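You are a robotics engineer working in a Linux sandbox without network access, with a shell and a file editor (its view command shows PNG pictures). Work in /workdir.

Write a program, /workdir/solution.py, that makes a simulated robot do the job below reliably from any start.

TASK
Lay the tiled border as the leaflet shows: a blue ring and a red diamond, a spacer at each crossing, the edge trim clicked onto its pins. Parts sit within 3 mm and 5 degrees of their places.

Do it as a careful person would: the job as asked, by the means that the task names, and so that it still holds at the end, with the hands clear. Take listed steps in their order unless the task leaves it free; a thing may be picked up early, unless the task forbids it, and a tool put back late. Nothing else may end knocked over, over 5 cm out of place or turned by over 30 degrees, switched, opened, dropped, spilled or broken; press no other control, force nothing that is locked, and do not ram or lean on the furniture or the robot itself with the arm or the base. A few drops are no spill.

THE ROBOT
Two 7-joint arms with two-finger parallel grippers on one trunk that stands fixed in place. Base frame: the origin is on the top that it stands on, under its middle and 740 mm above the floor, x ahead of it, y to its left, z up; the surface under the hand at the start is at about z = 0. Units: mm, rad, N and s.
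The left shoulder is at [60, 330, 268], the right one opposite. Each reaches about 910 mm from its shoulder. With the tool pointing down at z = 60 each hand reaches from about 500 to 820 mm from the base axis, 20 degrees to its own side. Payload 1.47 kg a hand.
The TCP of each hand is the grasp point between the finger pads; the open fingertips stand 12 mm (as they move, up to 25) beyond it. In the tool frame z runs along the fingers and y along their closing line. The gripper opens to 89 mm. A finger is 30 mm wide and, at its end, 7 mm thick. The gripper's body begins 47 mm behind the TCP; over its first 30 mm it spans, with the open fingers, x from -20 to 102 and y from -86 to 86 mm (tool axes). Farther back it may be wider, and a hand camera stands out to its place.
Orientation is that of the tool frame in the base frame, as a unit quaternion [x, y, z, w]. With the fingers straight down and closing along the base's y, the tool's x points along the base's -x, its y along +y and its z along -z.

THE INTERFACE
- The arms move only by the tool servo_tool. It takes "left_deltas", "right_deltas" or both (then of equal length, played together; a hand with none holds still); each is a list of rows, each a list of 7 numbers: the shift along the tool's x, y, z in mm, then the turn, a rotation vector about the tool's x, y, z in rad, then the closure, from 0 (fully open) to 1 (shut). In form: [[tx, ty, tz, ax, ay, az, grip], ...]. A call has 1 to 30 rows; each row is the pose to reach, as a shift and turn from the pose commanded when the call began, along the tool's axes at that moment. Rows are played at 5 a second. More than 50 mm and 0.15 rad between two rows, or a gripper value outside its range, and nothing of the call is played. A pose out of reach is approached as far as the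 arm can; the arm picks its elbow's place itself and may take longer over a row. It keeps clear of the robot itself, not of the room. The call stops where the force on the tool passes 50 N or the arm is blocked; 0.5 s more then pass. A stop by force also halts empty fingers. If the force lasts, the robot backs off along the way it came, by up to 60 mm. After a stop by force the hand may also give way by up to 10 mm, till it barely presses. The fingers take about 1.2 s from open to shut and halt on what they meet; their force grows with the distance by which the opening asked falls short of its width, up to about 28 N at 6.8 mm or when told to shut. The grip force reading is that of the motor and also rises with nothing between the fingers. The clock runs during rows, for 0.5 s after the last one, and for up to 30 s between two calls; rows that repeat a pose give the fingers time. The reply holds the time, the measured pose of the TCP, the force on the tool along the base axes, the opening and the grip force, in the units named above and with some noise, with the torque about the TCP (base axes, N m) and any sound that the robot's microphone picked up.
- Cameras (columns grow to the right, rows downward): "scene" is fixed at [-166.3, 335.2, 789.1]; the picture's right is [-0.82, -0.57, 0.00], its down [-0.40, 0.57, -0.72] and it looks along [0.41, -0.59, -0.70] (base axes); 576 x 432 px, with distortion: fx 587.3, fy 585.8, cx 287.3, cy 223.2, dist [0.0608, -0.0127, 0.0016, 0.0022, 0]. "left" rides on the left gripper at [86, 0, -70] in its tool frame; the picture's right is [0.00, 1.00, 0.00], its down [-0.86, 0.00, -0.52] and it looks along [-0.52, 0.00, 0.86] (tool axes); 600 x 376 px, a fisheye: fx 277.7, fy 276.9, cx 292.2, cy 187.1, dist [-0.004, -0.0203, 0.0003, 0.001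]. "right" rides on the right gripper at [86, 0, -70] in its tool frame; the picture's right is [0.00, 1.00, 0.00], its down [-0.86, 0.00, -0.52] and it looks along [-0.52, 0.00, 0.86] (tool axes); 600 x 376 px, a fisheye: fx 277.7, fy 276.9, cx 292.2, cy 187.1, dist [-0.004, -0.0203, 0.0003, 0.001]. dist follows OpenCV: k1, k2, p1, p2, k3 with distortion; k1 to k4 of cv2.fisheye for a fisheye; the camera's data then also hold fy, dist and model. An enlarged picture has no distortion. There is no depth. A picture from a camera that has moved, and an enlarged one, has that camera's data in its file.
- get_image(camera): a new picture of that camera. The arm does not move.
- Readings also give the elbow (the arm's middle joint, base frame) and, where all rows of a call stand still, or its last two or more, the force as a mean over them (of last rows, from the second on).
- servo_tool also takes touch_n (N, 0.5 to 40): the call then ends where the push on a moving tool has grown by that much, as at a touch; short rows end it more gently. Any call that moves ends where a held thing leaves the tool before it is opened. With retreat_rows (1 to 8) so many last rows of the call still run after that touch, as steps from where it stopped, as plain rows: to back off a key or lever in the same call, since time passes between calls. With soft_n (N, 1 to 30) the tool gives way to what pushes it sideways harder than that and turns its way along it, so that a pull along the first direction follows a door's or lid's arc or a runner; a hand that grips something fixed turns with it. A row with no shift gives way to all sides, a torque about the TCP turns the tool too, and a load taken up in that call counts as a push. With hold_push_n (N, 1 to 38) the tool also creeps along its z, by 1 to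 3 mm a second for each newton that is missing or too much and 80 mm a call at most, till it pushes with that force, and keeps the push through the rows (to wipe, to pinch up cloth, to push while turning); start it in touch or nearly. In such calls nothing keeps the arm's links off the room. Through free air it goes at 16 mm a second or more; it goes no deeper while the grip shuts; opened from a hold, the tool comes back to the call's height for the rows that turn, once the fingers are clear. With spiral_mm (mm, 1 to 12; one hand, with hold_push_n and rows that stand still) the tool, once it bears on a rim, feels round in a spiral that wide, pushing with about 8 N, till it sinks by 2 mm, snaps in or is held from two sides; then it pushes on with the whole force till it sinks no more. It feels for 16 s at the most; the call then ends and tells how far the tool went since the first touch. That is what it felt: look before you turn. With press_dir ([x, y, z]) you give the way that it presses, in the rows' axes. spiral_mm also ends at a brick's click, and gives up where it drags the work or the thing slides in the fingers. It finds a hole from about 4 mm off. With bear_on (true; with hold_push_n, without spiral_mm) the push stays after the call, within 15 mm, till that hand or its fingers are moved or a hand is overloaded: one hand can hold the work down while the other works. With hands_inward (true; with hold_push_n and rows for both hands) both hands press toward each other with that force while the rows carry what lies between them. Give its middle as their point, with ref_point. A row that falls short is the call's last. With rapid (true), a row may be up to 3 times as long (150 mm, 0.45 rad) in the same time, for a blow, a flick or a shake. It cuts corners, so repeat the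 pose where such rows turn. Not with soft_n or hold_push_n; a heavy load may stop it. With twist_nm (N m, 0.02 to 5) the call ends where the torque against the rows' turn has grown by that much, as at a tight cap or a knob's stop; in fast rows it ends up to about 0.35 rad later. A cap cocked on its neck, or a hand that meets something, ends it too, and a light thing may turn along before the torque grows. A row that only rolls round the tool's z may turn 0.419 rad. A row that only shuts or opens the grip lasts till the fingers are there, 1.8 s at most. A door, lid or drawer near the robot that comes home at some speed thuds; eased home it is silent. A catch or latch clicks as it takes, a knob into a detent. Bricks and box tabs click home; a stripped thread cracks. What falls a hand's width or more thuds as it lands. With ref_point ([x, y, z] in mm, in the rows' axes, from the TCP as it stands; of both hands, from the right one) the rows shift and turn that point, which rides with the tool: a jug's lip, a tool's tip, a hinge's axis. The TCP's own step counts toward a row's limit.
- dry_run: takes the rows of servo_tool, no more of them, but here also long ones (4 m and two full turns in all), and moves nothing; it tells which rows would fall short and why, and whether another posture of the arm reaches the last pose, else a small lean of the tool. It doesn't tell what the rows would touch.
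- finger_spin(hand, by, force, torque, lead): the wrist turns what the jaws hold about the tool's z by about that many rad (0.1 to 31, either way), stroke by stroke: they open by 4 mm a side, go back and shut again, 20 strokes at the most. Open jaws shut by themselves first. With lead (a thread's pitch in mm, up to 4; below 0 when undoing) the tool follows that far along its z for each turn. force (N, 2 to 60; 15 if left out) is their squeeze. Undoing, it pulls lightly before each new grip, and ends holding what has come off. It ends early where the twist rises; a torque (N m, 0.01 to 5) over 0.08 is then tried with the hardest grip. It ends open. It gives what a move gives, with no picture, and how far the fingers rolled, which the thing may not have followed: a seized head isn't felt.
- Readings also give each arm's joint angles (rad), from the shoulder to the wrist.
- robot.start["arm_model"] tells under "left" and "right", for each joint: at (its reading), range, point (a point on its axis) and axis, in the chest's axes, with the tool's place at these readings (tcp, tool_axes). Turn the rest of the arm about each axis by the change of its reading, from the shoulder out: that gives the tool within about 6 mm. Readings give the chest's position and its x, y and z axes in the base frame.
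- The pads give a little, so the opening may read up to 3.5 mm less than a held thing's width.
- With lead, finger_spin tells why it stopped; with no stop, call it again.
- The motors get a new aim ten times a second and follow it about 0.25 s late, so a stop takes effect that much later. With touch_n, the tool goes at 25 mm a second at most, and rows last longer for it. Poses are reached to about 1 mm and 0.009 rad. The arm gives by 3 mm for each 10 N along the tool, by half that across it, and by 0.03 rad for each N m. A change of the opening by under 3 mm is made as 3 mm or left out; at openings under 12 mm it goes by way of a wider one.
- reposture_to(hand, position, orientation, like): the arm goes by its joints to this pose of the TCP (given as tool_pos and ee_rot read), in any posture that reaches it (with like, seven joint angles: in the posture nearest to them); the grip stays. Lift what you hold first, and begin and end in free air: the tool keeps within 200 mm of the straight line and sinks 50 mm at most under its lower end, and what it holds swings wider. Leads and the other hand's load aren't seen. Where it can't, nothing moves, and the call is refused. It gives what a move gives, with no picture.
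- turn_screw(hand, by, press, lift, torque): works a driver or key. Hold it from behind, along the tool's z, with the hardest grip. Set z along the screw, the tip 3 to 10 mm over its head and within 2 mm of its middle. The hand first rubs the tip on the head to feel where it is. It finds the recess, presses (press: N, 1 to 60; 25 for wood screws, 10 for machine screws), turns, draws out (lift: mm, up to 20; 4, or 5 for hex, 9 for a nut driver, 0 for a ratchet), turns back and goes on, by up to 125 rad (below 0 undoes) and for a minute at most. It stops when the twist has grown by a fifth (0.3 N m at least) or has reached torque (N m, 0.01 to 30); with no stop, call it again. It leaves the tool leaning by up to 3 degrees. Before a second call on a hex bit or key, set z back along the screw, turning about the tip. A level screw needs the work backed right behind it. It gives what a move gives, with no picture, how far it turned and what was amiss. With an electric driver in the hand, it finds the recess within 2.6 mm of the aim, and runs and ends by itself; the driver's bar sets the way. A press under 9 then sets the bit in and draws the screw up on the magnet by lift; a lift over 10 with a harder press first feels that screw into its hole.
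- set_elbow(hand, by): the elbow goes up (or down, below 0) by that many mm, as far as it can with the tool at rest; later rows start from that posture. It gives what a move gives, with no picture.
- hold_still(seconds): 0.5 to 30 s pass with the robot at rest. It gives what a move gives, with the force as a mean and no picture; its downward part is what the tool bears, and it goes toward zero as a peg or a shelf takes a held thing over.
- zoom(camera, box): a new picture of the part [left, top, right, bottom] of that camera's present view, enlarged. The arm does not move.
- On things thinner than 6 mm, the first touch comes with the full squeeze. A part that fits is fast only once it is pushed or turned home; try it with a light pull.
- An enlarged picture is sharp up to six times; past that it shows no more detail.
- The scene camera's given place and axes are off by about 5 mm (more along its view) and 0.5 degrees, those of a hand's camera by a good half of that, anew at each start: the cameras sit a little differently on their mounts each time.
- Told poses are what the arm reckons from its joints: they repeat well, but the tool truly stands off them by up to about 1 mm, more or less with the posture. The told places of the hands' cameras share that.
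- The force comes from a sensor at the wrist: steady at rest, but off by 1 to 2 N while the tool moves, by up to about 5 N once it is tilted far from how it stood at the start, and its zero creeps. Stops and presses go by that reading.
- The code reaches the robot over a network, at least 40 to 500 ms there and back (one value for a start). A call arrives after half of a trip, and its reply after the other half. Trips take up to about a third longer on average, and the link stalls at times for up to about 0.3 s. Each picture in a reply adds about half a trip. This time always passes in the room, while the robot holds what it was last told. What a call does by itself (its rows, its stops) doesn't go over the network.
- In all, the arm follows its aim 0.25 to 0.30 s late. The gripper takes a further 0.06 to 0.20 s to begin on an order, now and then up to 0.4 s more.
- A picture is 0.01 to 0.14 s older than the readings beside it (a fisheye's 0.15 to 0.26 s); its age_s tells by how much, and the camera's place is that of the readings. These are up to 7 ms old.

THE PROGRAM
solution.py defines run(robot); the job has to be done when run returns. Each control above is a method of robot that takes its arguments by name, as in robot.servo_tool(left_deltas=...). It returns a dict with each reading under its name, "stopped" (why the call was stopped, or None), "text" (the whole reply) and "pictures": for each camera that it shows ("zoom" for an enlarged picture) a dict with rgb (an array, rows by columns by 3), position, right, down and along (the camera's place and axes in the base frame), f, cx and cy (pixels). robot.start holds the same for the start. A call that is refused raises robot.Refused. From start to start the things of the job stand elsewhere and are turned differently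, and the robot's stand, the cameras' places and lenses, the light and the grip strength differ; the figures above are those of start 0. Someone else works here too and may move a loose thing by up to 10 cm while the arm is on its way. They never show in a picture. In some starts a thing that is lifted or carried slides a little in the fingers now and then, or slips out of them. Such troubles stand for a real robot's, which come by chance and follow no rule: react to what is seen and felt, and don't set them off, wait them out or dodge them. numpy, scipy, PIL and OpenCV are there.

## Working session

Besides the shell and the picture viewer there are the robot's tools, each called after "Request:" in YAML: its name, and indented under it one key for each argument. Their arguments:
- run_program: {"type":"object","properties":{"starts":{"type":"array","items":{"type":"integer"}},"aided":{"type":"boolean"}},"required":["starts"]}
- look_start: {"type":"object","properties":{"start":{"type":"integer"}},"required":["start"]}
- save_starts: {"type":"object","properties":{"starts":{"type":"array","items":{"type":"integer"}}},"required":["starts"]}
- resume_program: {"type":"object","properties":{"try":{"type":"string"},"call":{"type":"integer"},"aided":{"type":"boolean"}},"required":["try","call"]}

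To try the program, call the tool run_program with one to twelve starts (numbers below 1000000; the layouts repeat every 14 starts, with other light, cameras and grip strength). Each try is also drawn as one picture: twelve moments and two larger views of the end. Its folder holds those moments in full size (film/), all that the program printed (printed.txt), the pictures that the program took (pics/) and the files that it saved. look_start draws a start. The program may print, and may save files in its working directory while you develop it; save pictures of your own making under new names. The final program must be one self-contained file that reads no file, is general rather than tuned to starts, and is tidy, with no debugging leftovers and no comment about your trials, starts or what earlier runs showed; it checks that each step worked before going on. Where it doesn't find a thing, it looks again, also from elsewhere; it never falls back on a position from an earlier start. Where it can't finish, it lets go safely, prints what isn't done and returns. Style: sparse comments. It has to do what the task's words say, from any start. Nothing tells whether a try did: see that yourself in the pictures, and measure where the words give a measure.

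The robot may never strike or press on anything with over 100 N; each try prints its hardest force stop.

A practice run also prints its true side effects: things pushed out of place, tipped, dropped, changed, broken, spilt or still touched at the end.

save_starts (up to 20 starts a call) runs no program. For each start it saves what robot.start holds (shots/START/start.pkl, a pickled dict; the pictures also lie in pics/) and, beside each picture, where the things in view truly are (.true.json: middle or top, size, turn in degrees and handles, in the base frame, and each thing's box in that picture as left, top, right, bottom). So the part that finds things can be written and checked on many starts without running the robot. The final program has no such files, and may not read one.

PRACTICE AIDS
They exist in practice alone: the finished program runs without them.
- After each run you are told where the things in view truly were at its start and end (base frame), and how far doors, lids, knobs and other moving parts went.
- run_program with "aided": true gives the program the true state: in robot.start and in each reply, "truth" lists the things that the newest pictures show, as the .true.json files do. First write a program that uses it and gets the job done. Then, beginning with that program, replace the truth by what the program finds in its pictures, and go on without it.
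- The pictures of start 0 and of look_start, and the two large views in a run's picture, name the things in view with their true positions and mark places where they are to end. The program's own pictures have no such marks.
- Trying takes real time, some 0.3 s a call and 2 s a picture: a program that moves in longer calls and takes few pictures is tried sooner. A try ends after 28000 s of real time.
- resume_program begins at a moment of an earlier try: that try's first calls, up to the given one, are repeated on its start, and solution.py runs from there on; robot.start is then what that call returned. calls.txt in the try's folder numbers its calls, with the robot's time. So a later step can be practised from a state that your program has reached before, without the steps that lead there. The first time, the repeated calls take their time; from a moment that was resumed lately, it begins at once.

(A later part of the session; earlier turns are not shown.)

```bash
cd /workdir; cat src/c.py
```

```text
# ---------------------------------------------------------------- arms

DOWN = np.diag([-1.0, 1.0, -1.0, 1.0])
BASES = {'left': np.array([60.0, 330.0]), 'right': np.array([60.0, -330.0])}
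PARKS = {'left': place(320, 250, 330, PI / 2), 'right': place(220, -600, 280, PI / 2)}
LOOKOUTS = {'left': [(300, -20, 250, 0.2), (300, -120, 250, PI / 2), (300, 0, 250, PI), (300, -100, 250, -PI / 2)],
            'right': [(300, -620, 250, PI / 2), (300, -400, 250, PI / 2), (320, -330, 250, PI),
                      (300, -330, 250, -PI / 2)]}


def raised(pose, by):
    return place(z=by) @ pose


def at_height(pose, z):
    return raised(pose, z - pose[2, 3])


def swivelled(pose, by):
    return rigid(place(yaw=by)[:3, :3] @ pose[:3, :3], pose[:3, 3])


class Arm:
    def __init__(self, robot, side):
        self.robot, self.side, self.base = robot, side, BASES[side]
        self.camera, self.lens = Camera(), robot.start['pictures'][side]
        self.closure, self.shift, self.parked, self.snaps = 0.0, np.eye(4), False, 0
        self.read(robot.start)
        self.aim = self.pose

    def read(self, reply):
        self.reply = reply
        axes = Rotation.from_quat(reply[self.side + '_ee_rot']).as_matrix()
        self.pose = rigid(axes, reply[self.side + '_tool_pos']) @ DOWN
        self.opening, self.force = reply[self.side + '_opening'], np.array(reply[self.side + '_ft_force'])
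        self.joints = reply[self.side + '_joint angles']
        self.snaps += any('heard' in line and 'snap' in line for line in reply['text'].split('\n'))

    def unfold(self, pose):
        """Radius and bearing from the arm's base, height, turn of the wrist, and the two tilts."""
        dx, dy = pose[:2, 3] - self.base
        bearing, yaw = np.arctan2(dy, dx), heading(pose)
        tilt = Rotation.from_matrix((place(yaw=-yaw) @ pose)[:3, :3]).as_rotvec()
        return np.array([np.hypot(dx, dy), bearing, pose[2, 3], (yaw - bearing + 0.1) % (2 * PI) - 0.1, *tilt[:2]])

    def fold(self, v):
        x, y = self.base + v[0] * np.array([np.cos(v[1]), np.sin(v[1])])
        return place(x, y, v[2], v[1] + v[3]) @ motion(np.array([0, 0, 0, v[4], v[5], 0]))

    def sweep(self, way, step, turn):
        """Poses along a way that swings round the base and keeps the wrist within its range."""
        path, way = [], [self.unfold(pose) for pose in way]
        for a, b in zip(way, way[1:]):
            d = b - a
            length = np.linalg.norm([d[0], d[1] * max(a[0], b[0]), d[2]])
            n = int(max(1, np.ceil(length / step), np.ceil(np.linalg.norm([d[1] + d[3], d[4], d[5]]) / turn)))
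            path += [self.fold(a + d * k / n) for k in range(1, n + 1)]
        return path

    def ease(self, pose):
        """Roughly how many mm a pose lies inside what the arm can reach."""
        wrist = pose[:2, 3] + 250 * pose[:2, 2]
        own, other = (np.linalg.norm(wrist - self.base * (1, s)) for s in (1, -1))
        turn = (heading(pose) - np.arctan2(*(wrist - self.base)[::-1])) % (2 * PI)
        return min(own - (180 if turn > PI else 192), 712 - np.hypot(own, pose[2, 3] - 25), other - 180,
                   200 * (PI - 0.35 - abs(turn - PI)))

    def rows(self, path):
        rows, last = [], np.zeros(3)
        for pose in path:
            step = inv(self.aim @ DOWN) @ pose @ DOWN
            turn = Rotation.from_matrix(step[:3, :3]).as_rotvec()
            other_way = turn * (1 - 2 * PI / max(np.linalg.norm(turn), 1e-9))
            last = min(turn, other_way, key=lambda v: np.linalg.norm(v - last))
            rows.append([*map(float, step[:3, 3]), *map(float, last), self.closure])
        return {self.side + '_deltas': rows}

    def reaches(self, way):
        scale = 1.0
        while len(path := self.sweep([self.aim, *way], 80 * scale, 0.6 * scale)) > 30 and scale < 5:
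            scale *= 1.2
        try:
            text = self.robot.dry_run(**self.rows(path))['text']
        except self.robot.Refused:
            note('dry refused', len(path))  #DEV
            return False
        if 'every row is in reach' not in text: note('dry', self.side, len(path), text[:230].replace('\n', ' '))  #DEV
        return 'every row is in reach' in text

    def play(self, path, **options):
        """Plays the rows; False where they were cut short."""
        reply = self.robot.servo_tool(**self.rows(path), **options)
        self.read(reply)
        self.aim, self.parked = path[-1], False
        miss = inv(self.aim) @ self.pose
        shift, turn = np.linalg.norm(miss[:3, 3]), lean(miss) + abs(heading(miss))
        if reply['stopped'] and 'touch_n' not in options or not reply['stopped'] and (shift > 4 or turn > .05): note('  cut', self.side, show(self.pose), 'aim', show(self.aim), reply[self.side + '_ft_force'], brief(reply))  #DEV
        if reply['stopped'] or shift > 1.8 or turn > 0.025:
            self.aim = self.pose
        return not reply['stopped'] and shift < 12 and turn < 0.08

    def move(self, *way, step=40.0, rest=1, **options):
        path = self.sweep([self.aim, *way], step, 0.14)
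        path += [path[-1]] * rest
        return all(self.play(self.sweep([self.aim, path[k]], step + 1, 0.145) + path[k + 1:k + 20], **options)
                   for k in range(0, len(path), 20))

    def go(self, *way, **options):
        done = self.move(*way, **options)
        if done and not np.allclose(self.aim, way[-1], atol=1e-3) and np.linalg.norm(self.force) < 4:
            done = self.move(way[-1])
        if not done:
            raise Trouble(f'the {self.side} arm was stopped on its way')

    def go_exactly(self, *way):
        """The motors ignore tiny steps, so the last one is made large in both shift and turn."""
        self.go(*way[:-1], raised(way[-1], 2.5) @ place(yaw=0.022), way[-1], rest=2)

    def hop_to(self, goal, slack, lift=0.0):
        """Hops till the hand's readings, not just its aim, agree with the goal, or something is in the way."""
        force = self.force
        for _ in range(4):
            miss, turn = goal[:2, 3] - self.pose[:2, 3], wrap(heading(goal) - heading(self.pose))
            if np.linalg.norm(miss) < slack and abs(turn) < 0.007 or np.linalg.norm((self.force - force)[:2]) > 2:
                return
            turn *= abs(turn) > 0.005
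            aim = place(*miss, lift) @ swivelled(self.aim, turn)
            self.go(raised(self.aim, 2.5), raised(swivelled(aim, 0.015 * np.sign(turn)), 2.5), aim, rest=2)
            lift = 0.0

    def lower(self, by, force, step, up=(0, 0, 1)):
        """Goes down till the hand meets something; gives how far it went."""
        top = self.aim
        done = self.move(place(*np.multiply(up, -by)) @ top, step=step, touch_n=force)
        went = (top[:3, 3] - self.pose[:3, 3]) @ up
        if not done:
            self.aim = place(*np.multiply(up, -went)) @ top
        return went

    def wiggle(self, depth, radius):
        """Circles twice while it pushes down."""
        low = raised(self.aim, -depth)
        self.play([place(*point) @ low for point in ring(radius, 0, 6)] * 2 + [low] * 2)

    @property
    def twisted(self):
        return abs(self.joints[2]) > 1.2

    def untwist(self):
        """The shoulder winds up over many moves, till its limits keep the elbow from rising."""
        _, bearing, _, turn, _, _ = self.unfold(self.aim)
        sign, tool = 1 if self.side == 'right' else -1, self.aim @ DOWN
        like = [sign * bearing, -0.6, 0, self.joints[3], 0, 1.35, sign * (PI - turn)]
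        was = self.joints  #DEV
        with contextlib.suppress(self.robot.Refused):
            self.read(self.robot.reposture_to(hand=self.side, position=tool[:3, 3].tolist(), like=list(map(float, like)),
                                              orientation=Rotation.from_matrix(tool[:3, :3]).as_quat().tolist()))
        note('  untwist', self.side, was, self.joints, show(self.pose), brief(self.reply))  #DEV
        self.aim = self.pose

    def keep_elbow_up(self):
        out, elbow = self.pose[:2, 3] - self.base, self.reply[self.side + '_elbow'][:2] - self.base
        if abs(out[0] * elbow[1] - out[1] * elbow[0]) > 95 * np.linalg.norm(out):
            self.read(self.robot.set_elbow(hand=self.side, by=200))
            note('  elbow', self.side, elbow + self.base, self.reply[self.side + '_elbow'])  #DEV
            self.aim = self.pose

    def ask(self, opening):
        self.closure = float(np.clip(1 - (opening + 0.3) / 88.9, 0, 1)) if opening else 1.0

    def grip(self, opening):
        self.ask(opening)
        self.play([self.aim] * 3)

    def look(self, points=None):
        """The camera's whole view, or the part of it that holds the points, enlarged."""
        if points is None:
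            name, reply = self.side, self.robot.get_image(camera=self.side)
        else:
            uv = fisheye(self.lens, apply(inv(self.pose @ DOWN @ rigid(CAMERA_AXES, CAMERA_AT)), points))
            lo, hi = np.clip(uv.min(0) - 4, 0, (540, 316)), np.clip(uv.max(0) + 4, 60, (600, 376))
            name, reply = 'zoom', self.robot.zoom(camera=self.side, box=[int(v) for v in (*lo, *hi)])
        return View(reply['pictures'][name], self.pose, self.opening, self.camera)


# ---------------------------------------------------------------- planning

BOARD_BOXES = [((-85, -130, 0), (75, 130, BED)), ((52, -113, 0), (60, 113, RAIL)),
               ((-52, 105, 0), (52, 113, RAIL)), ((-52, -113, 0), (52, -105, RAIL)),
               ((-62, 82, 0), (-56, 88, 22)), ((-62, -88, 0), (-56, -82, 22))]
STOREYS = np.array([0, 60, 75, 90, 105, 120, 140, 160, 180, 210, 240, 280])
DEPTHS = {'blue': 6.0, 'red': 6.0, 'spacer': 9.5, 'trim': 5.5}
DISC = (0, 0, -15.8)


@functools.lru_cache(None)
def hand_points(opening):
    half, tip = opening / 2, -fingertip(opening)
    wide = max(half + 42, 60)
    finger = np.vstack([lattice((-15, half, tip), (15, half + 7.5, tip), 3.8),
                        lattice((-16, half + 2, tip + 17), (16, half + 15, tip + 17), 7),
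                        lattice((-20, half + 28, tip + 40), (20, half + 28, tip + 40), 20)])
    body = [lattice((-104, -wide, 47), (22, wide, 47), 26), lattice((-114, -wide, 77), (42, wide, 77), 32)]
    return np.vstack([finger, finger * (1, -1, 1), *body, ring(55, 150, 12), ring(55, 230, 12)])


def grips(part):
    """(cost, the hand's pose in the part's frame, whether the part can be laid or stood up with it)."""
    if part.toppled:
        disc, yaw = apply(part.pose, DISC), np.arctan2(*-part.pose[1::-1, 2])
        for turn, pitch in itertools.product((0, PI), (-0.35, -0.45, -0.25, 0, 0.3)):
            depth = 3.3 if pitch else 7.5
            shift = max(15 - (7.8 - depth * np.cos(pitch)) / np.sin(abs(pitch)), -2) * -np.sign(pitch) if pitch else 0
            hand = place(*disc, yaw + turn) @ pitched(pitch) @ place(shift, 0, fingertip(part.width) - depth)
            if turn == 0 or pitch >= 0:
                yield 8 * (pitch >= 0) + 5 * abs(pitch + 0.35), inv(part.pose) @ hand, pitch < 0
        return
    if part.kind == 'spacer':
        turns, shifts = [(k * PI / 8, (2, 1, 0, 1)[k % 4]) for k in range(16)], [(7, 0)]
    elif part.kind == 'trim':
        turns, shifts = [(PI / 2, 0), (-PI / 2, 0)], [(s, (s / 35) ** 2) for s in (0, 25, -25, 50, -50, 68, -68)]
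    else:
        turns, shifts = [(k * PI / 2, 0) for k in range(4)], [(0, 0), (10, 1.5), (-10, 1.5)]
    for (turn, a), (shift, b), pitch in itertools.product(turns, shifts, (0, 0.2, -0.2, 0.35, -0.35, 0.47, -0.47)):
        depth = 13 - 15 * np.sin(abs(pitch)) if pitch else DEPTHS[part.kind]
        shift *= part.kind != 'spacer' or not pitch
        grip = place(0, 0, -depth, turn) @ place(shift) @ pitched(pitch) @ place(z=fingertip(part.width))
        yield a + b + 5 * abs(pitch), grip, pitch == 0


def resting(part, grip):
    """The pose, at the origin, in which a part is let go. A hand that took a toppled spacer with its
    camera low leans far over the other way, so that the spacer lands on its cross."""
    if not part.toppled:
        return place(z=part.height, yaw=heading(part.pose))
    pick = part.pose @ grip
    hand = place(yaw=heading(pick)) @ pitched(1.15 if pick[2, 0] > 0.1 else -np.arcsin(pick[2, 0]))
    x, y, _ = apply(hand @ inv(grip), DISC)
    return place(-x, -y, 0.8 - apply(hand, hand_points(part.width))[:, 2].min()) @ hand @ inv(grip)


class Plan:
    """An arm takes a part with a grip and brings it to a goal: a slot, or a free spot (slot None)."""

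    def __init__(self, arm, part, grip, goal, slot):
        self.arm, self.part, self.grip, self.goal, self.slot = arm, part, grip, goal, slot
        self.width, self.wide = part.width, part.width + (8 if part.kind in TILES else 12)
        self.key = (arm.side, part.kind, *np.round(flat(part.pose @ grip) / (15, 15, 0.3)), round(lean(grip), 1))

    @property
    def pick(self):
        return self.part.pose @ self.grip

    @property
    def up(self):
        """The way out from the pick: as steep as the plane of the jaws allows."""
        closing = self.pick[:3, 1]
        up = (0, 0, 1) - closing * closing[2]
        return up / np.linalg.norm(up)

    def above(self, by):
        return place(*self.up * by) @ self.pick

    @property
    def hover(self):
        """The hand's pose with the part just above all that lies on the board."""
        return at_height(self.goal, FACE + 4 + self.part.height) @ self.grip


class Room:
    def __init__(self, board, heights, bare):
        self.board, self.bare = board, bare
        self.fixed = [(board, np.array(lo, float), np.array(hi, float)) for lo, hi in BOARD_BOXES]
        self.distance = CELL * np.stack([cv2.distanceTransform((heights <= z).astype(np.uint8), cv2.DIST_L2, 5)
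                                         for z in STOREYS]).clip(0, 1000)
        self.loose, self.laid = [], {}

    @property
    def parts(self):
        return [*self.loose, *self.laid.values()]

    def boxes(self, without=None):
        return self.fixed + [part.box() for part in self.parts if part is not without]

    def near_board(self, part):
        return (abs(apply(inv(self.board), part.pose[:3, 3])[:2]) < np.add((85, 130), part.hi[1])).all()

    @staticmethod
    def cells(points):
        index = np.round((points[:, :2] - GRID[0, 0]) / CELL).astype(int)
        return tuple(np.clip(index, 0, np.array(GRID.shape[:2]) - 1).T)

    def clearance(self, points, without):
        storey = np.maximum(np.searchsorted(STOREYS, points[:, 2] - 5, 'right') - 1, 0)
        least = self.distance[(storey, *self.cells(points))].min() - 4 if points[:, 2].min() > -0.1 else -1
        low = points[points[:, 2] < 75]
        for T, lo, hi in self.boxes(without) if len(low) else ():
            q = (low - T[:3, 3]) @ T[:3, :3]
            least = min(least, np.sqrt((np.maximum(np.maximum(lo - q, q - hi), 0) ** 2).sum(1).min()))
        return least

    def room_for(self, arm, poses, opening, without=None):
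        points = []
        for pose in poses:
            inward = np.r_[arm.base - pose[:2, 3], 0]
            wrist = apply(pose, (0, 0, 245)) + 76 * inward / np.linalg.norm(inward)
            points += [apply(pose, hand_points(round(opening))), wrist + ring(60, -45, 10)]
        return self.clearance(np.vstack(points), without)

    def room_under(self, part, poses):
        points = np.vstack([apply(pose, lattice(part.lo, (*part.hi[:2], part.lo[2]), 9)) for pose in poses])
        posts = [(BASES['left'], 62), (BASES['right'], 62), ((0, 0), 48)]
        return min(self.clearance(points, part),
                   *(np.linalg.norm(points[:, :2] - at, axis=1).min() - radius for at, radius in posts))

    def routes(self, arm, start, end, opening, plan=None):
        """Clear ways between two poses: up, over, perhaps by a detour, and down."""
        part, found = plan and plan.part, []
        floor = min(max(start[2, 3], end[2, 3] + (3 if plan else 0)), 160)
        detours = [(0, 0), (-90, 0), (0, -90), (50, 0), (0, 50), (50, 50), (-170, 0), (0, -170), (-90, -90)]
        for (out, back), rise in itertools.product(detours, (0, -160, 18, 45, 90)):
            a, b = (at_height(pose, max(pose[2, 3], floor + rise)) for pose in (start, end))
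            way = [a] + [place(out) @ a] * bool(out) + [place(back) @ b] * bool(back) + [b]
            path = [a] + arm.sweep(way, 20, 0.2)
            if any(len(way) == len(other) and np.allclose(way, other) for other in found):
                continue
            if min(map(arm.ease, path)) < min(0, arm.ease(start), arm.ease(end)) - 1:
                continue
            if self.room_for(arm, path, opening, part) < min(4, self.room_for(arm, [a, b], opening, part) - 1):
                continue
            if plan is None or self.room_under(part, [pose @ inv(plan.grip) for pose in path]) > 4:
                found.append(way)
                yield [pose for pose in way if not np.allclose(pose, start) and not np.allclose(pose, end)] + [end]

    def holds(self, arm, part, fit_only):
        """(cost, grip) for the ways in which an arm can get at a part."""
        found = []
        for cost, grip, fits in grips(part):
            pick = part.pose @ grip
            if fit_only and not fits or (ease := arm.ease(pick)) < 0:
                continue
            room = self.room_for(arm, [pick], Plan(arm, part, grip, None, None).wide, part)
            if room > 0.5:
                found.append((cost + max(0, 6 - room) + max(0, 25 - ease) / 8, grip))
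        return sorted(found, key=lambda f: f[0])

    def direct_plans(self, arm, parts, wishes):
        """wishes: (slot, kind, pose, cost)."""
        found = []
        for part in parts:
            wanted = [wish for wish in wishes if wish[1] == part.kind]
            for cost, grip in self.holds(arm, part, True) if wanted else ():
                for slot, _, goal, extra in wanted:
                    ease = min(arm.ease(goal @ grip), arm.ease(raised(goal @ grip, 20)))
                    if ease > 0 and self.room_for(arm, [goal @ grip], part.width + 6, part) > 0.5:
                        found.append((cost + extra + max(0, 25 - ease) / 8, Plan(arm, part, grip, goal, slot)))
        return found

    def side_plans(self, arm, part, grip, suits):
        """Plans that bring a part to a free spot of the table that suits, the nearest first."""
        here, rest, found = flat(part.pose) * (1, 1, 0), resting(part, grip), []
        spots = [np.array([x, y, turn]) for x, y in lattice((150, -560), (450, 60), 30)
                 for turn in (0, 0.4, -0.4, 0.9, -0.9, 1.57, -1.57, 2.3, -2.3, PI)]
        under = lattice(part.lo - (12, 12, 0), (*part.hi[:2] + 12, part.lo[2]), 9)
        for spot in sorted(spots, key=lambda s: np.hypot(*(s - here)[:2]) + 40 * abs(s[2])):
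            goal = place(*spot[:2], 0, spot[2]) @ rest
            upright = place(*spot[:2], part.height, heading(goal))
            if any(np.linalg.norm((spot - other) * (1, 1, 60)) < 50 for other in found + [here] * part.on_table):
                continue
            if part.kind == 'trim' and abs(wrap(heading(goal), PI)) > 1.2 or arm.ease(goal @ grip) < 10:
                continue
            if not self.bare[self.cells(apply(upright, under))].all() or self.room_under(part, [upright]) < 16:
                continue
            if self.room_for(arm, [goal @ grip], part.width + 8, part) < 6:
                continue
            was, part.pose = part.pose, goal if lean(goal) > 0.7 else upright
            good = suits(part)
            part.pose = was
            if good:
                found.append(spot)
                yield Plan(arm, part, grip, goal, None)
```

```bash
cd /workdir; sed -n 1,400p src/d.py
```

```text
# ---------------------------------------------------------------- the job

ROWS = (26.85, -26.9)
COLUMNS = (-79.9, -26.65, 26.65, 79.9)
SLID_IN = ((1, 1), (1, 2))
ORDER = ([(0, column) for column in range(4)], [(1, 0), (1, 3)], SLID_IN)
COUNTS = {'blue': 4, 'red': 4, 'spacer': 3, 'trim': 1}
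NUDGES = ((0, 0, 0), (-22, 30, 0.15), (10, -25, -0.1))


def colour(slot):
    return 'blue' if slot[1] > 1 else 'red'


class Job:
    def __init__(self, robot):
        self.robot = robot
        self.arms = [Arm(robot, 'right'), Arm(robot, 'left')]
        self.room = self.carrying = self.lost = None
        self.failed, self.crooked = collections.Counter(), set()
        self.searches, self.unsure, self.disturbed, self.clicked, self.inspected = 0, False, False, False, False

    # ------------------------------------------------------------ getting about

    def use(self, arm):
        """Parks the other arm, and first sets either right whose shoulder has wound up."""
        for other in sorted(self.arms, key=lambda other: other.parked):
            if not other.parked and (other is not arm or other.twisted):
                self.travel(other, PARKS[other.side])
                if other.twisted:
                    other.untwist()
                other.keep_elbow_up()
                other.parked = True

    def way_to(self, arm, pose, opening, then=(), tries=3):
        """A clear way that the arm can follow, and from whose end it can go on."""
        ways = self.room.routes(arm, arm.aim, pose, opening)
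        return next((way for way in itertools.islice(ways, tries) if arm.reaches([*way, *then])), None)

    def travel(self, arm, pose):
        free = self.room is None or min(arm.aim[2, 3], pose[2, 3]) > 230
        way = [pose] if free else self.way_to(arm, pose, 88.9 * (1 - arm.closure), tries=20)
        if way is None:
            raise Trouble(f'no clear way for the {arm.side} arm')
        arm.go(*way)

    def go_to_one(self, spots, opening, down=0):
        """Brings an arm to the cheapest (cost, pose) that it reaches, and from which it can go down."""
        options = [(cost + 1.5 * arm.parked + max(0, 25 - ease) / 5 + abs(arm.unfold(pose) - arm.unfold(arm.aim))[3] / 4,
                    arm, pose) for arm in self.arms for cost, pose in spots
                   if (ease := min(arm.ease(pose), arm.ease(raised(pose, -down)))) > 0]
        for _, arm, pose in sorted(options, key=lambda o: o[0])[:30]:
            if self.room.room_for(arm, [pose], opening) > 3:
                self.use(arm)
                if way := self.way_to(arm, pose, max(opening, arm.opening), [raised(pose, -down)], 2):
                    arm.ask(opening)
                    arm.go(*way, rest=2)
                    return arm
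        raise Trouble('a place is out of reach')

    # ------------------------------------------------------------ looking round

    def look_round(self, arm, nudge):
        self.use(arm)
        arm.ask(89)
        views = []
        for x, y, z, yaw in LOOKOUTS[arm.side]:
            self.travel(arm, place(x + nudge[0], y + nudge[1], z, yaw + nudge[2]))
            views.append(arm.look())
        return views

    def look_at_board(self, arm, board, yaws):
        self.use(arm)
        arm.ask(89)
        views = []
        for yaw in yaws:
            spots = (board @ place(x, y, 175, yaw) for x, y in ((0, 0), (0, 50), (20, 90), (0, 130)))
            self.travel(arm, next((pose for pose in spots if arm.ease(pose) > 40), board @ place(0, 170, 175, yaw)))
            views.append(arm.look(apply(board, lattice((-88, -133, BED), (78, 133, BED), 40))))
        return views

    def explore(self):
        """Finds the board and the parts, and from three sides of the board how each camera sits."""
        views, board, nudge = [], None, NUDGES[self.searches % 3]
        self.searches += 1
        for arm in self.arms[::-1]:
            own = self.look_round(arm, nudge)
            learn_tint(arm.camera, own)
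            views += own
            board = find_board(views) if board is None else board
            if board is not None:
                board = calibrate(arm.camera, self.look_at_board(arm, board, (-PI / 2, PI, PI / 2)), board)
            note('board', arm.side, None if board is None else show(board), arm.camera.mount * (1, 1, 1, 57, 57, 57))  #DEV
        if board is None or not all(arm.camera.mount.any() for arm in self.arms):
            raise Trouble('the board was not found')
        self.take_stock(views, board)

    def take_stock(self, views, board):
        laid = self.room.laid if self.room else {}
        bed = (board, *np.array(BOARD_BOXES[0], float))
        bare, table = table_map(views)
        covered = table & ~bare & ~footprint(bed, 14)
        allowed = table & (standing(covered, board[0, 3]) < 100) & ~footprint(bed, 2)
        parts = find_tiles(views, allowed) + find_spacers(views, allowed)
        for part in parts:
            allowed &= ~footprint(part.box(), 2)
        if 'trim' not in laid:
            parts += find_trim(views, allowed)
        tents = standing(covered, board[0, 3]) > 100
        tents = cv2.dilate(tents.astype(np.uint8), np.ones((37, 1), np.uint8)) > 0
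        for part in parts:
            covered &= ~(footprint(part.box(), 4) | footprint(part.box(), 20) & ~tents)
        covered = cv2.morphologyEx(covered.astype(np.uint8), cv2.MORPH_OPEN, np.ones((4, 4), np.uint8)) > 0
        self.room = Room(board, standing(covered, board[0, 3]), table & ~covered)
        self.room.loose, self.room.laid = parts, laid
        note('stock', ' '.join(f'{p.kind[0]}({p.pose[0, 3]:.0f},{p.pose[1, 3]:.0f})' for p in parts))  #DEV

    def search(self):
        """Looks over the whole table again, and over the board for what is missing then."""
        nudge = NUDGES[self.searches % 3]
        self.searches += 1
        arms = sorted(self.arms, key=lambda arm: arm.parked)
        self.take_stock([view for arm in arms for view in self.look_round(arm, nudge)], self.room.board)
        self.unsure, views = False, None
        for kind, count in COUNTS.items():
            if sum(part.kind == kind for part in self.room.parts) < count:
                views = views or self.look_at_board(self.arms[0], self.room.board, (PI / 2, -PI / 2))
                self.retrieve(views, Part(kind, self.room.board))

    def look_for_lost(self):
        """Looks from two sides at where a part was last."""
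        lost, self.lost, self.unsure = self.lost, None, True
        x, y = lost.pose[:2, 3]
        spots = [(np.hypot(*off) / 25, place(x + off[0], y + off[1], 160, k * PI / 4))
                 for off in lattice((-80, -80), (80, 80), 40) for k in range(8)]
        views, size = [], 170 if lost.kind == 'trim' else 125
        for _ in range(2):
            arm = self.go_to_one(spots, 89)
            views.append(arm.look(lattice((x - size, y - size, 15), (x + size, y + size, 15), 50)))
            spots = [spot for spot in spots if abs(wrap(heading(spot[1]) - heading(arm.aim))) > 2]
        self.unsure = not self.retrieve(views, lost)

    def retrieve(self, views, part):
        room = self.room
        pose = find_lost(views, part, room.parts)
        if pose is None:
            return False
        part.pose = levelled(pose, part.height) if lean(pose) < 0.1 and pose[2, 3] < part.height + 3.5 else pose
        for ground in (0, BED, FACE) if part.toppled else ():
            if abs(sunk := ground + 8.6 - apply(pose, DISC)[2]) < 2.5:
                part.pose = raised(pose, sunk)
        self.disturbed |= room.near_board(part)
        if (slot := self.slot_of(part)) is None:
            room.loose.append(part)
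        elif part.kind in TILES:
            part.pose, room.laid[slot] = levelled(pose, FACE), part
            self.crooked.add(slot)
        else:
            room.laid[slot] = part
            part.pose = self.proper(slot)
        return True

    def slot_of(self, part):
        """The free slot that a part lies in, or into which a tile can be slid."""
        if part.kind in TILES:
            slots = [slot for slot in itertools.product((0, 1), range(4)) if colour(slot) == part.kind]
            period, slack = 2 * PI, (13, 13, 2, 0.3, 0.05)
        elif part.kind == 'spacer':
            slots, period, slack = range(3), PI / 2, (2.5, 2.5, 2.5, 0.1, 0.1)
        else:
            slots, period, slack = ['trim'], PI, (2.5, 2.5, 9, 0.03, 0.1)
        for slot in slots:
            miss = inv(self.proper(slot)) @ part.pose
            if slot not in self.room.laid and (abs(np.r_[miss[:3, 3], wrap(heading(miss), period), lean(miss)]) < slack).all():
                return slot
        return None

    def lose(self, part, why):
        room = self.room
        room.loose = [other for other in room.loose if other is not part]
        room.laid = {slot: other for slot, other in room.laid.items() if other is not part}
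        self.lost = part
        raise Trouble(why)

    def align(self, view, centre, subject=None):
        """Sets a view of the board right by the board and by the tiles that lie on it."""
        room = self.room
        others = [part for part in room.laid.values() if part is not subject]
        in_way = [part.box(1.5) for part in [subject, *others] if part and (part is subject or part.kind not in TILES)]
        tiles = [part for part in others if part.kind in TILES and apart(part.pose, centre) < 130]
        things = [(view, board_edges(apply(inv(room.board), view.eye)), in_way + [part.box(0.6) for part in others])]
        things += [(view, TILES[tile.kind], in_way) for tile in tiles]
        frame = place(*centre[:2, 3], FACE)
        poses = [room.board] + [tile.pose for tile in tiles]
        x, found = refine(things, lambda x: [frame @ motion(x) @ inv(frame) @ T for T in poses],
                          (0.8, 0.8, 0.5, 0.001, 0.001, 0.002), (2.5, 1.5, 0.8, 0.6))
        if sum(share * count for share, count in found) > 40:
            view.shift = frame @ inv(motion(x)) @ inv(frame) @ view.shift
        note('   study', apply(view.shift, frame[:3, 3]) - frame[:3, 3], ' '.join(f'{s:.2f}/{n}' for s, n in found))  #DEV
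        keep(view, [(t[1], T, t[2]) for t, T in zip(things, poses)])  #DEV
        for tile, (share, count) in zip(tiles, found[1:]):
            if count > 80 and share < 0.9 and subject is not None and apart(tile.pose, centre) < 90:
                pose, better = fit([view], tile, tile.pose, (1, 1, 0, 0, 0, 0.02), (2.5, 1.2, 0.6), in_way)
                note('   moved?', show(inv(room.board) @ tile.pose), show(inv(room.board) @ pose), f'{share:.2f} {better:.2f}')  #DEV
                if better > max(share + 0.1, 0.85):
                    tile.pose = pose

    def study(self, arm, subject, extent):
        """A close view of a part on or over the board."""
        board = self.room.board
        middle = apply(inv(board), subject.pose[:3, 3])
        lo, hi = np.maximum(middle[:2] - extent, (-88, -122)), np.minimum(middle[:2] + extent, (66, 122))
        view = arm.look(apply(board, lattice((*lo, FACE - 4), (*hi, FACE - 4), 20)))
        view.shift = arm.shift
        self.align(view, subject.pose, subject)
        arm.shift = view.shift
        return view

    def inspect(self):
        """Measures all that has been laid, from both ends of the board."""
        room, arm = self.room, self.arms[0]
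        views = self.look_at_board(arm, room.board, (PI / 2, -PI / 2)[::1 if heading(arm.aim) > 0 else -1])
        for view in views:
            self.align(view, room.board)
        for slot, part in [item for item in room.laid.items() if item[0] != 'trim' or self.clicked]:
            boxes = [other.box() for other in room.laid.values()
                     if other is not part and (other.kind == 'spacer' or part.kind == 'spacer')]
            spread = (2, 2, 0, 0, 0, 0.04) if part.kind in TILES else (1, 1, 2, 0.02, 0.02, 0.01)
            pose, share = best_fit(views, part, [part.pose, self.proper(slot)], spread, (4, 2.5, 1.5, 0.8), boxes)
            miss = inv(self.proper(slot)) @ pose
            note('  inspect', slot, show(miss), f'{share:.2f}')  #DEV
            for view in views: keep(view, [(part.edges(view), pose, boxes)])  #DEV
            if share < 0.45 or part.kind not in TILES and np.linalg.norm(miss[:3, 3]) > 4:
                self.lose(part, f'a {part.kind} part has left its place')
            if part.kind in TILES:
                part.pose = pose
        final = self.clicked
        for slot, part in room.laid.items():
            if part.kind in TILES and not (self.close(slot, 2.2, 0.06) if final else self.straight(slot, 3)):
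                self.crooked.add(slot)
        self.disturbed, self.inspected = False, final and not self.crooked

    # ------------------------------------------------------------ fetching

    def way_with(self, plan, start, before=(), tries=3):
        """A way with the part from `start` to above its goal; `before` leads the arm to `start`."""
        arm = plan.arm
        lowest = apply(start @ inv(plan.grip), corners(plan.part.lo, plan.part.hi))[:, 2].min()
        lifted = raised(start, max(12, FACE + 7 - lowest))
        for way in itertools.islice(self.room.routes(arm, lifted, plan.hover, plan.width, plan), tries):
            if arm.reaches([*before, start, lifted, *way, plan.goal @ plan.grip]):
                return [lifted] + way
        return None

    def workable(self, plan):
        self.use(plan.arm)
        there = self.way_to(plan.arm, plan.above(70), plan.wide, [plan.pick], 2)
        return there and self.way_with(plan, plan.pick, there)

    def choose(self, wishes):
        """A plan that lays a part, or else one that brings a part to where it can be got at."""
        room = self.room
        strays = [part for part in room.loose if not part.on_table]
        wanted = strays or [part for part in room.loose if any(part.kind == wish[1] for wish in wishes)]
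        if not wanted:
            self.unsure = True
            raise Trouble('a part was not found')
        options = []
        for arm in () if strays else self.arms:
            plans = [(cost + 4 * self.failed[plan.key] + 1.5 * arm.parked, plan)
                     for cost, plan in room.direct_plans(arm, wanted, wishes) if self.failed[plan.key] < 2]
            options.append(sorted(plans, key=lambda p: p[0])[:6])
        for plans in sorted(filter(None, options), key=lambda plans: plans[0][0]):
            for _, plan in plans:
                if self.workable(plan):
                    return plan

        def suits(part):
            if strays:
                return any(room.holds(arm, part, True) for arm in self.arms)
            if part not in wanted:
                return all(apart(part.pose, other.pose) > 90 for other in wanted)
            return any(cost < 2.5 for arm in self.arms for cost, _ in room.direct_plans(arm, [part], wishes))

        near = [p for p in room.loose if p not in wanted and any(apart(p.pose, w.pose) < 140 for w in wanted)]
        for parts in (wanted, near):
            holds = [(cost + 1.5 * arm.parked, arm, part, grip) for arm in self.arms for part in parts
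                     for cost, grip in room.holds(arm, part, False)[:6]]
            for _, arm, part, grip in sorted(holds, key=lambda h: h[0])[:20]:
                if self.failed[Plan(arm, part, grip, None, None).key] < 2:
                    for plan in itertools.islice(room.side_plans(arm, part, grip, suits), 4 if strays else 2):
                        if self.workable(plan):
                            return plan
        self.unsure = True
        raise Trouble('a part is out of reach')

    def spot(self, arm, part):
        """Measures a loose part from close by."""
        view = arm.look(None if part.kind == 'trim' else part.pose[:3, 3] + lattice((-42, -42, -8), (42, 42, -8), 21))
        guesses, spread, reaches = [part.pose], (4, 4, 0, 0, 0, 0.05), (6, 4, 2, 1, 0.8)
        if not part.on_table:
            spread, reaches = (1.5, 1.5, 0 if part.toppled else 1, 0.03, 0.03, 0.03), (3, 2, 1, 0.8)
        elif part.kind == 'spacer':
            guesses = [part.pose @ place(yaw=k * PI / 8) for k in (0, 2, 1, -1)]
            spread, reaches = (3, 3, 0, 0, 0, 0.2), (5, 3, 1.5, 0.7)
        pose, share = best_fit([view], part, guesses, spread, reaches, axes=np.eye(4), enough=0.95,
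                               on_table=part.on_table)
        note('  spot', part.kind, show(pose), f'{share:.2f} moved {apart(pose, part.pose):.1f}')  #DEV
        keep(view, [(part.edges(view, part.on_table), pose, ())])  #DEV
        if share < 0.55:
            self.lose(part, 'a part is not where it was')
        part.pose = pose

    def fetch(self, wishes):
        """Brings a part to just above a wished place; None where one was only put aside."""
        for _ in range(4):
            plan = self.choose(wishes)
            arm, part, planned = plan.arm, plan.part, plan.pick
            note('plan', arm.side, part.kind, show(part.pose), 'pick', show(plan.pick), '->', plan.slot, show(plan.goal))  #DEV
            arm.ask(plan.wide)
            self.travel(arm, plan.above(70))
            arm.keep_elbow_up()
            self.spot(arm, part)
            if apart(planned, plan.pick) > 6 or abs(wrap(heading(planned) - heading(plan.pick))) > 0.15:
                continue
            way = self.way_with(plan, plan.pick)
            if way and self.room.room_for(arm, [plan.pick], plan.wide, part) > 0.3:
                self.take(plan, way)
                return self.put_down(plan) if plan.slot is None else plan
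        raise Trouble('a part could not be got at')

    def take(self, plan, way):
        arm, part = plan.arm, plan.part
        self.failed[plan.key] += 1
        arm.go_exactly(plan.above(24))
        if arm.lower(24, 5, 4.8, plan.up) < 22:
            self.lose(part, 'the fingers met something')
        arm.grip(0)
        note('  grip', arm.opening, arm.reply[arm.side + '_grip_force'])  #DEV
        if not -3.5 < arm.opening - plan.width < 2:
            self.lose(part, 'the grip missed')
        self.carrying = plan
        self.room.loose.remove(part)
        arm.go(way[0], step=12, rest=0)
        arm.go_exactly(*way[1:])
        self.check_hold(plan)
        self.failed[plan.key] -= 0.7

    def check_hold(self, plan):
        if plan.arm.opening < plan.width - 4:
            raise Trouble('a part slipped from the fingers')

    def release(self, plan, pose):
        self.check_hold(plan)
        self.carrying, plan.part.pose = None, pose
        if plan.slot is None:
            self.room.loose.append(plan.part)
        else:
            self.room.laid[plan.slot] = plan.part
        plan.arm.grip(plan.wide if plan.slot is None else plan.width + 6)

    def put_down(self, plan):
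        arm, put = plan.arm, plan.goal @ plan.grip
        arm.go(raised(put, 28))
        went = arm.lower(32, 3.5, 3)
        self.check_hold(plan)
        if went < 17:
            self.room.bare &= ~footprint((plan.goal, plan.part.lo, plan.part.hi), 10)
            self.unsure = True
            raise Trouble('something lay on the spot')
        self.release(plan, plan.goal)
        arm.go(raised(arm.aim, 60))
        if not plan.part.on_table:
            self.lost = self.room.loose.pop()

    def in_hand(self, plan, extent, top=None):
        """Where the held part is; `top` is the height of its top where it bears on something."""
        arm, part = plan.arm, plan.part
        self.check_hold(plan)
        part.pose = arm.shift @ arm.pose @ inv(plan.grip)
        view = self.study(arm, part, extent)
        hand = view.shift @ arm.pose
        pad = hand @ place(z=3 - fingertip(plan.width))
        spread = np.array([3, 0.7, 0.6, 0.005, 0.06, 0.15 if part.kind == 'spacer' else 0.01])
        slides = sorted(itertools.product((0, 5, -5, 10, -10), (0, -1.5, -3.5), (0, 0.1, -0.1, 0.25, -0.25)),
                        key=lambda s: abs(s[0]) + abs(s[1]) + 30 * abs(s[2]))
        guesses = [pad @ place(x, 0, z) @ pitched(pitch) @ inv(pad) @ hand @ inv(plan.grip) for x, z, pitch in slides]
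        view.camera.margin = 1.0 if part.kind == 'spacer' else -3.5
        pose, share = best_fit([view], part, guesses[:12], spread, (3, 2, 1, 0.5, 0.5), axes=hand, enough=0.9)
        if share < 0.75:
            pose, share = best_fit([view], part, guesses, spread, (3, 2, 1, 0.5, 0.5), axes=hand)
        if top is not None and lean(pose) < 0.04 and abs(pose[2, 3] - top) < 3:
            ray = pose[:3, 3] - view.eye
            pose = place(*ray * (top - pose[2, 3]) / ray[2]) @ pose
            pose, share = fit([view], part, pose, spread * (1, 1, 0.12, 1, 1, 1), (1.5, 1, 0.5, 0.5), axes=hand)
        view.camera.margin = 1.2
        note('  held', show(inv(self.room.board) @ pose), f'{share:.2f} slid', show(inv(hand) @ pose @ plan.grip))  #DEV
        keep(view, [(part.edges(view), pose, ())])  #DEV
```

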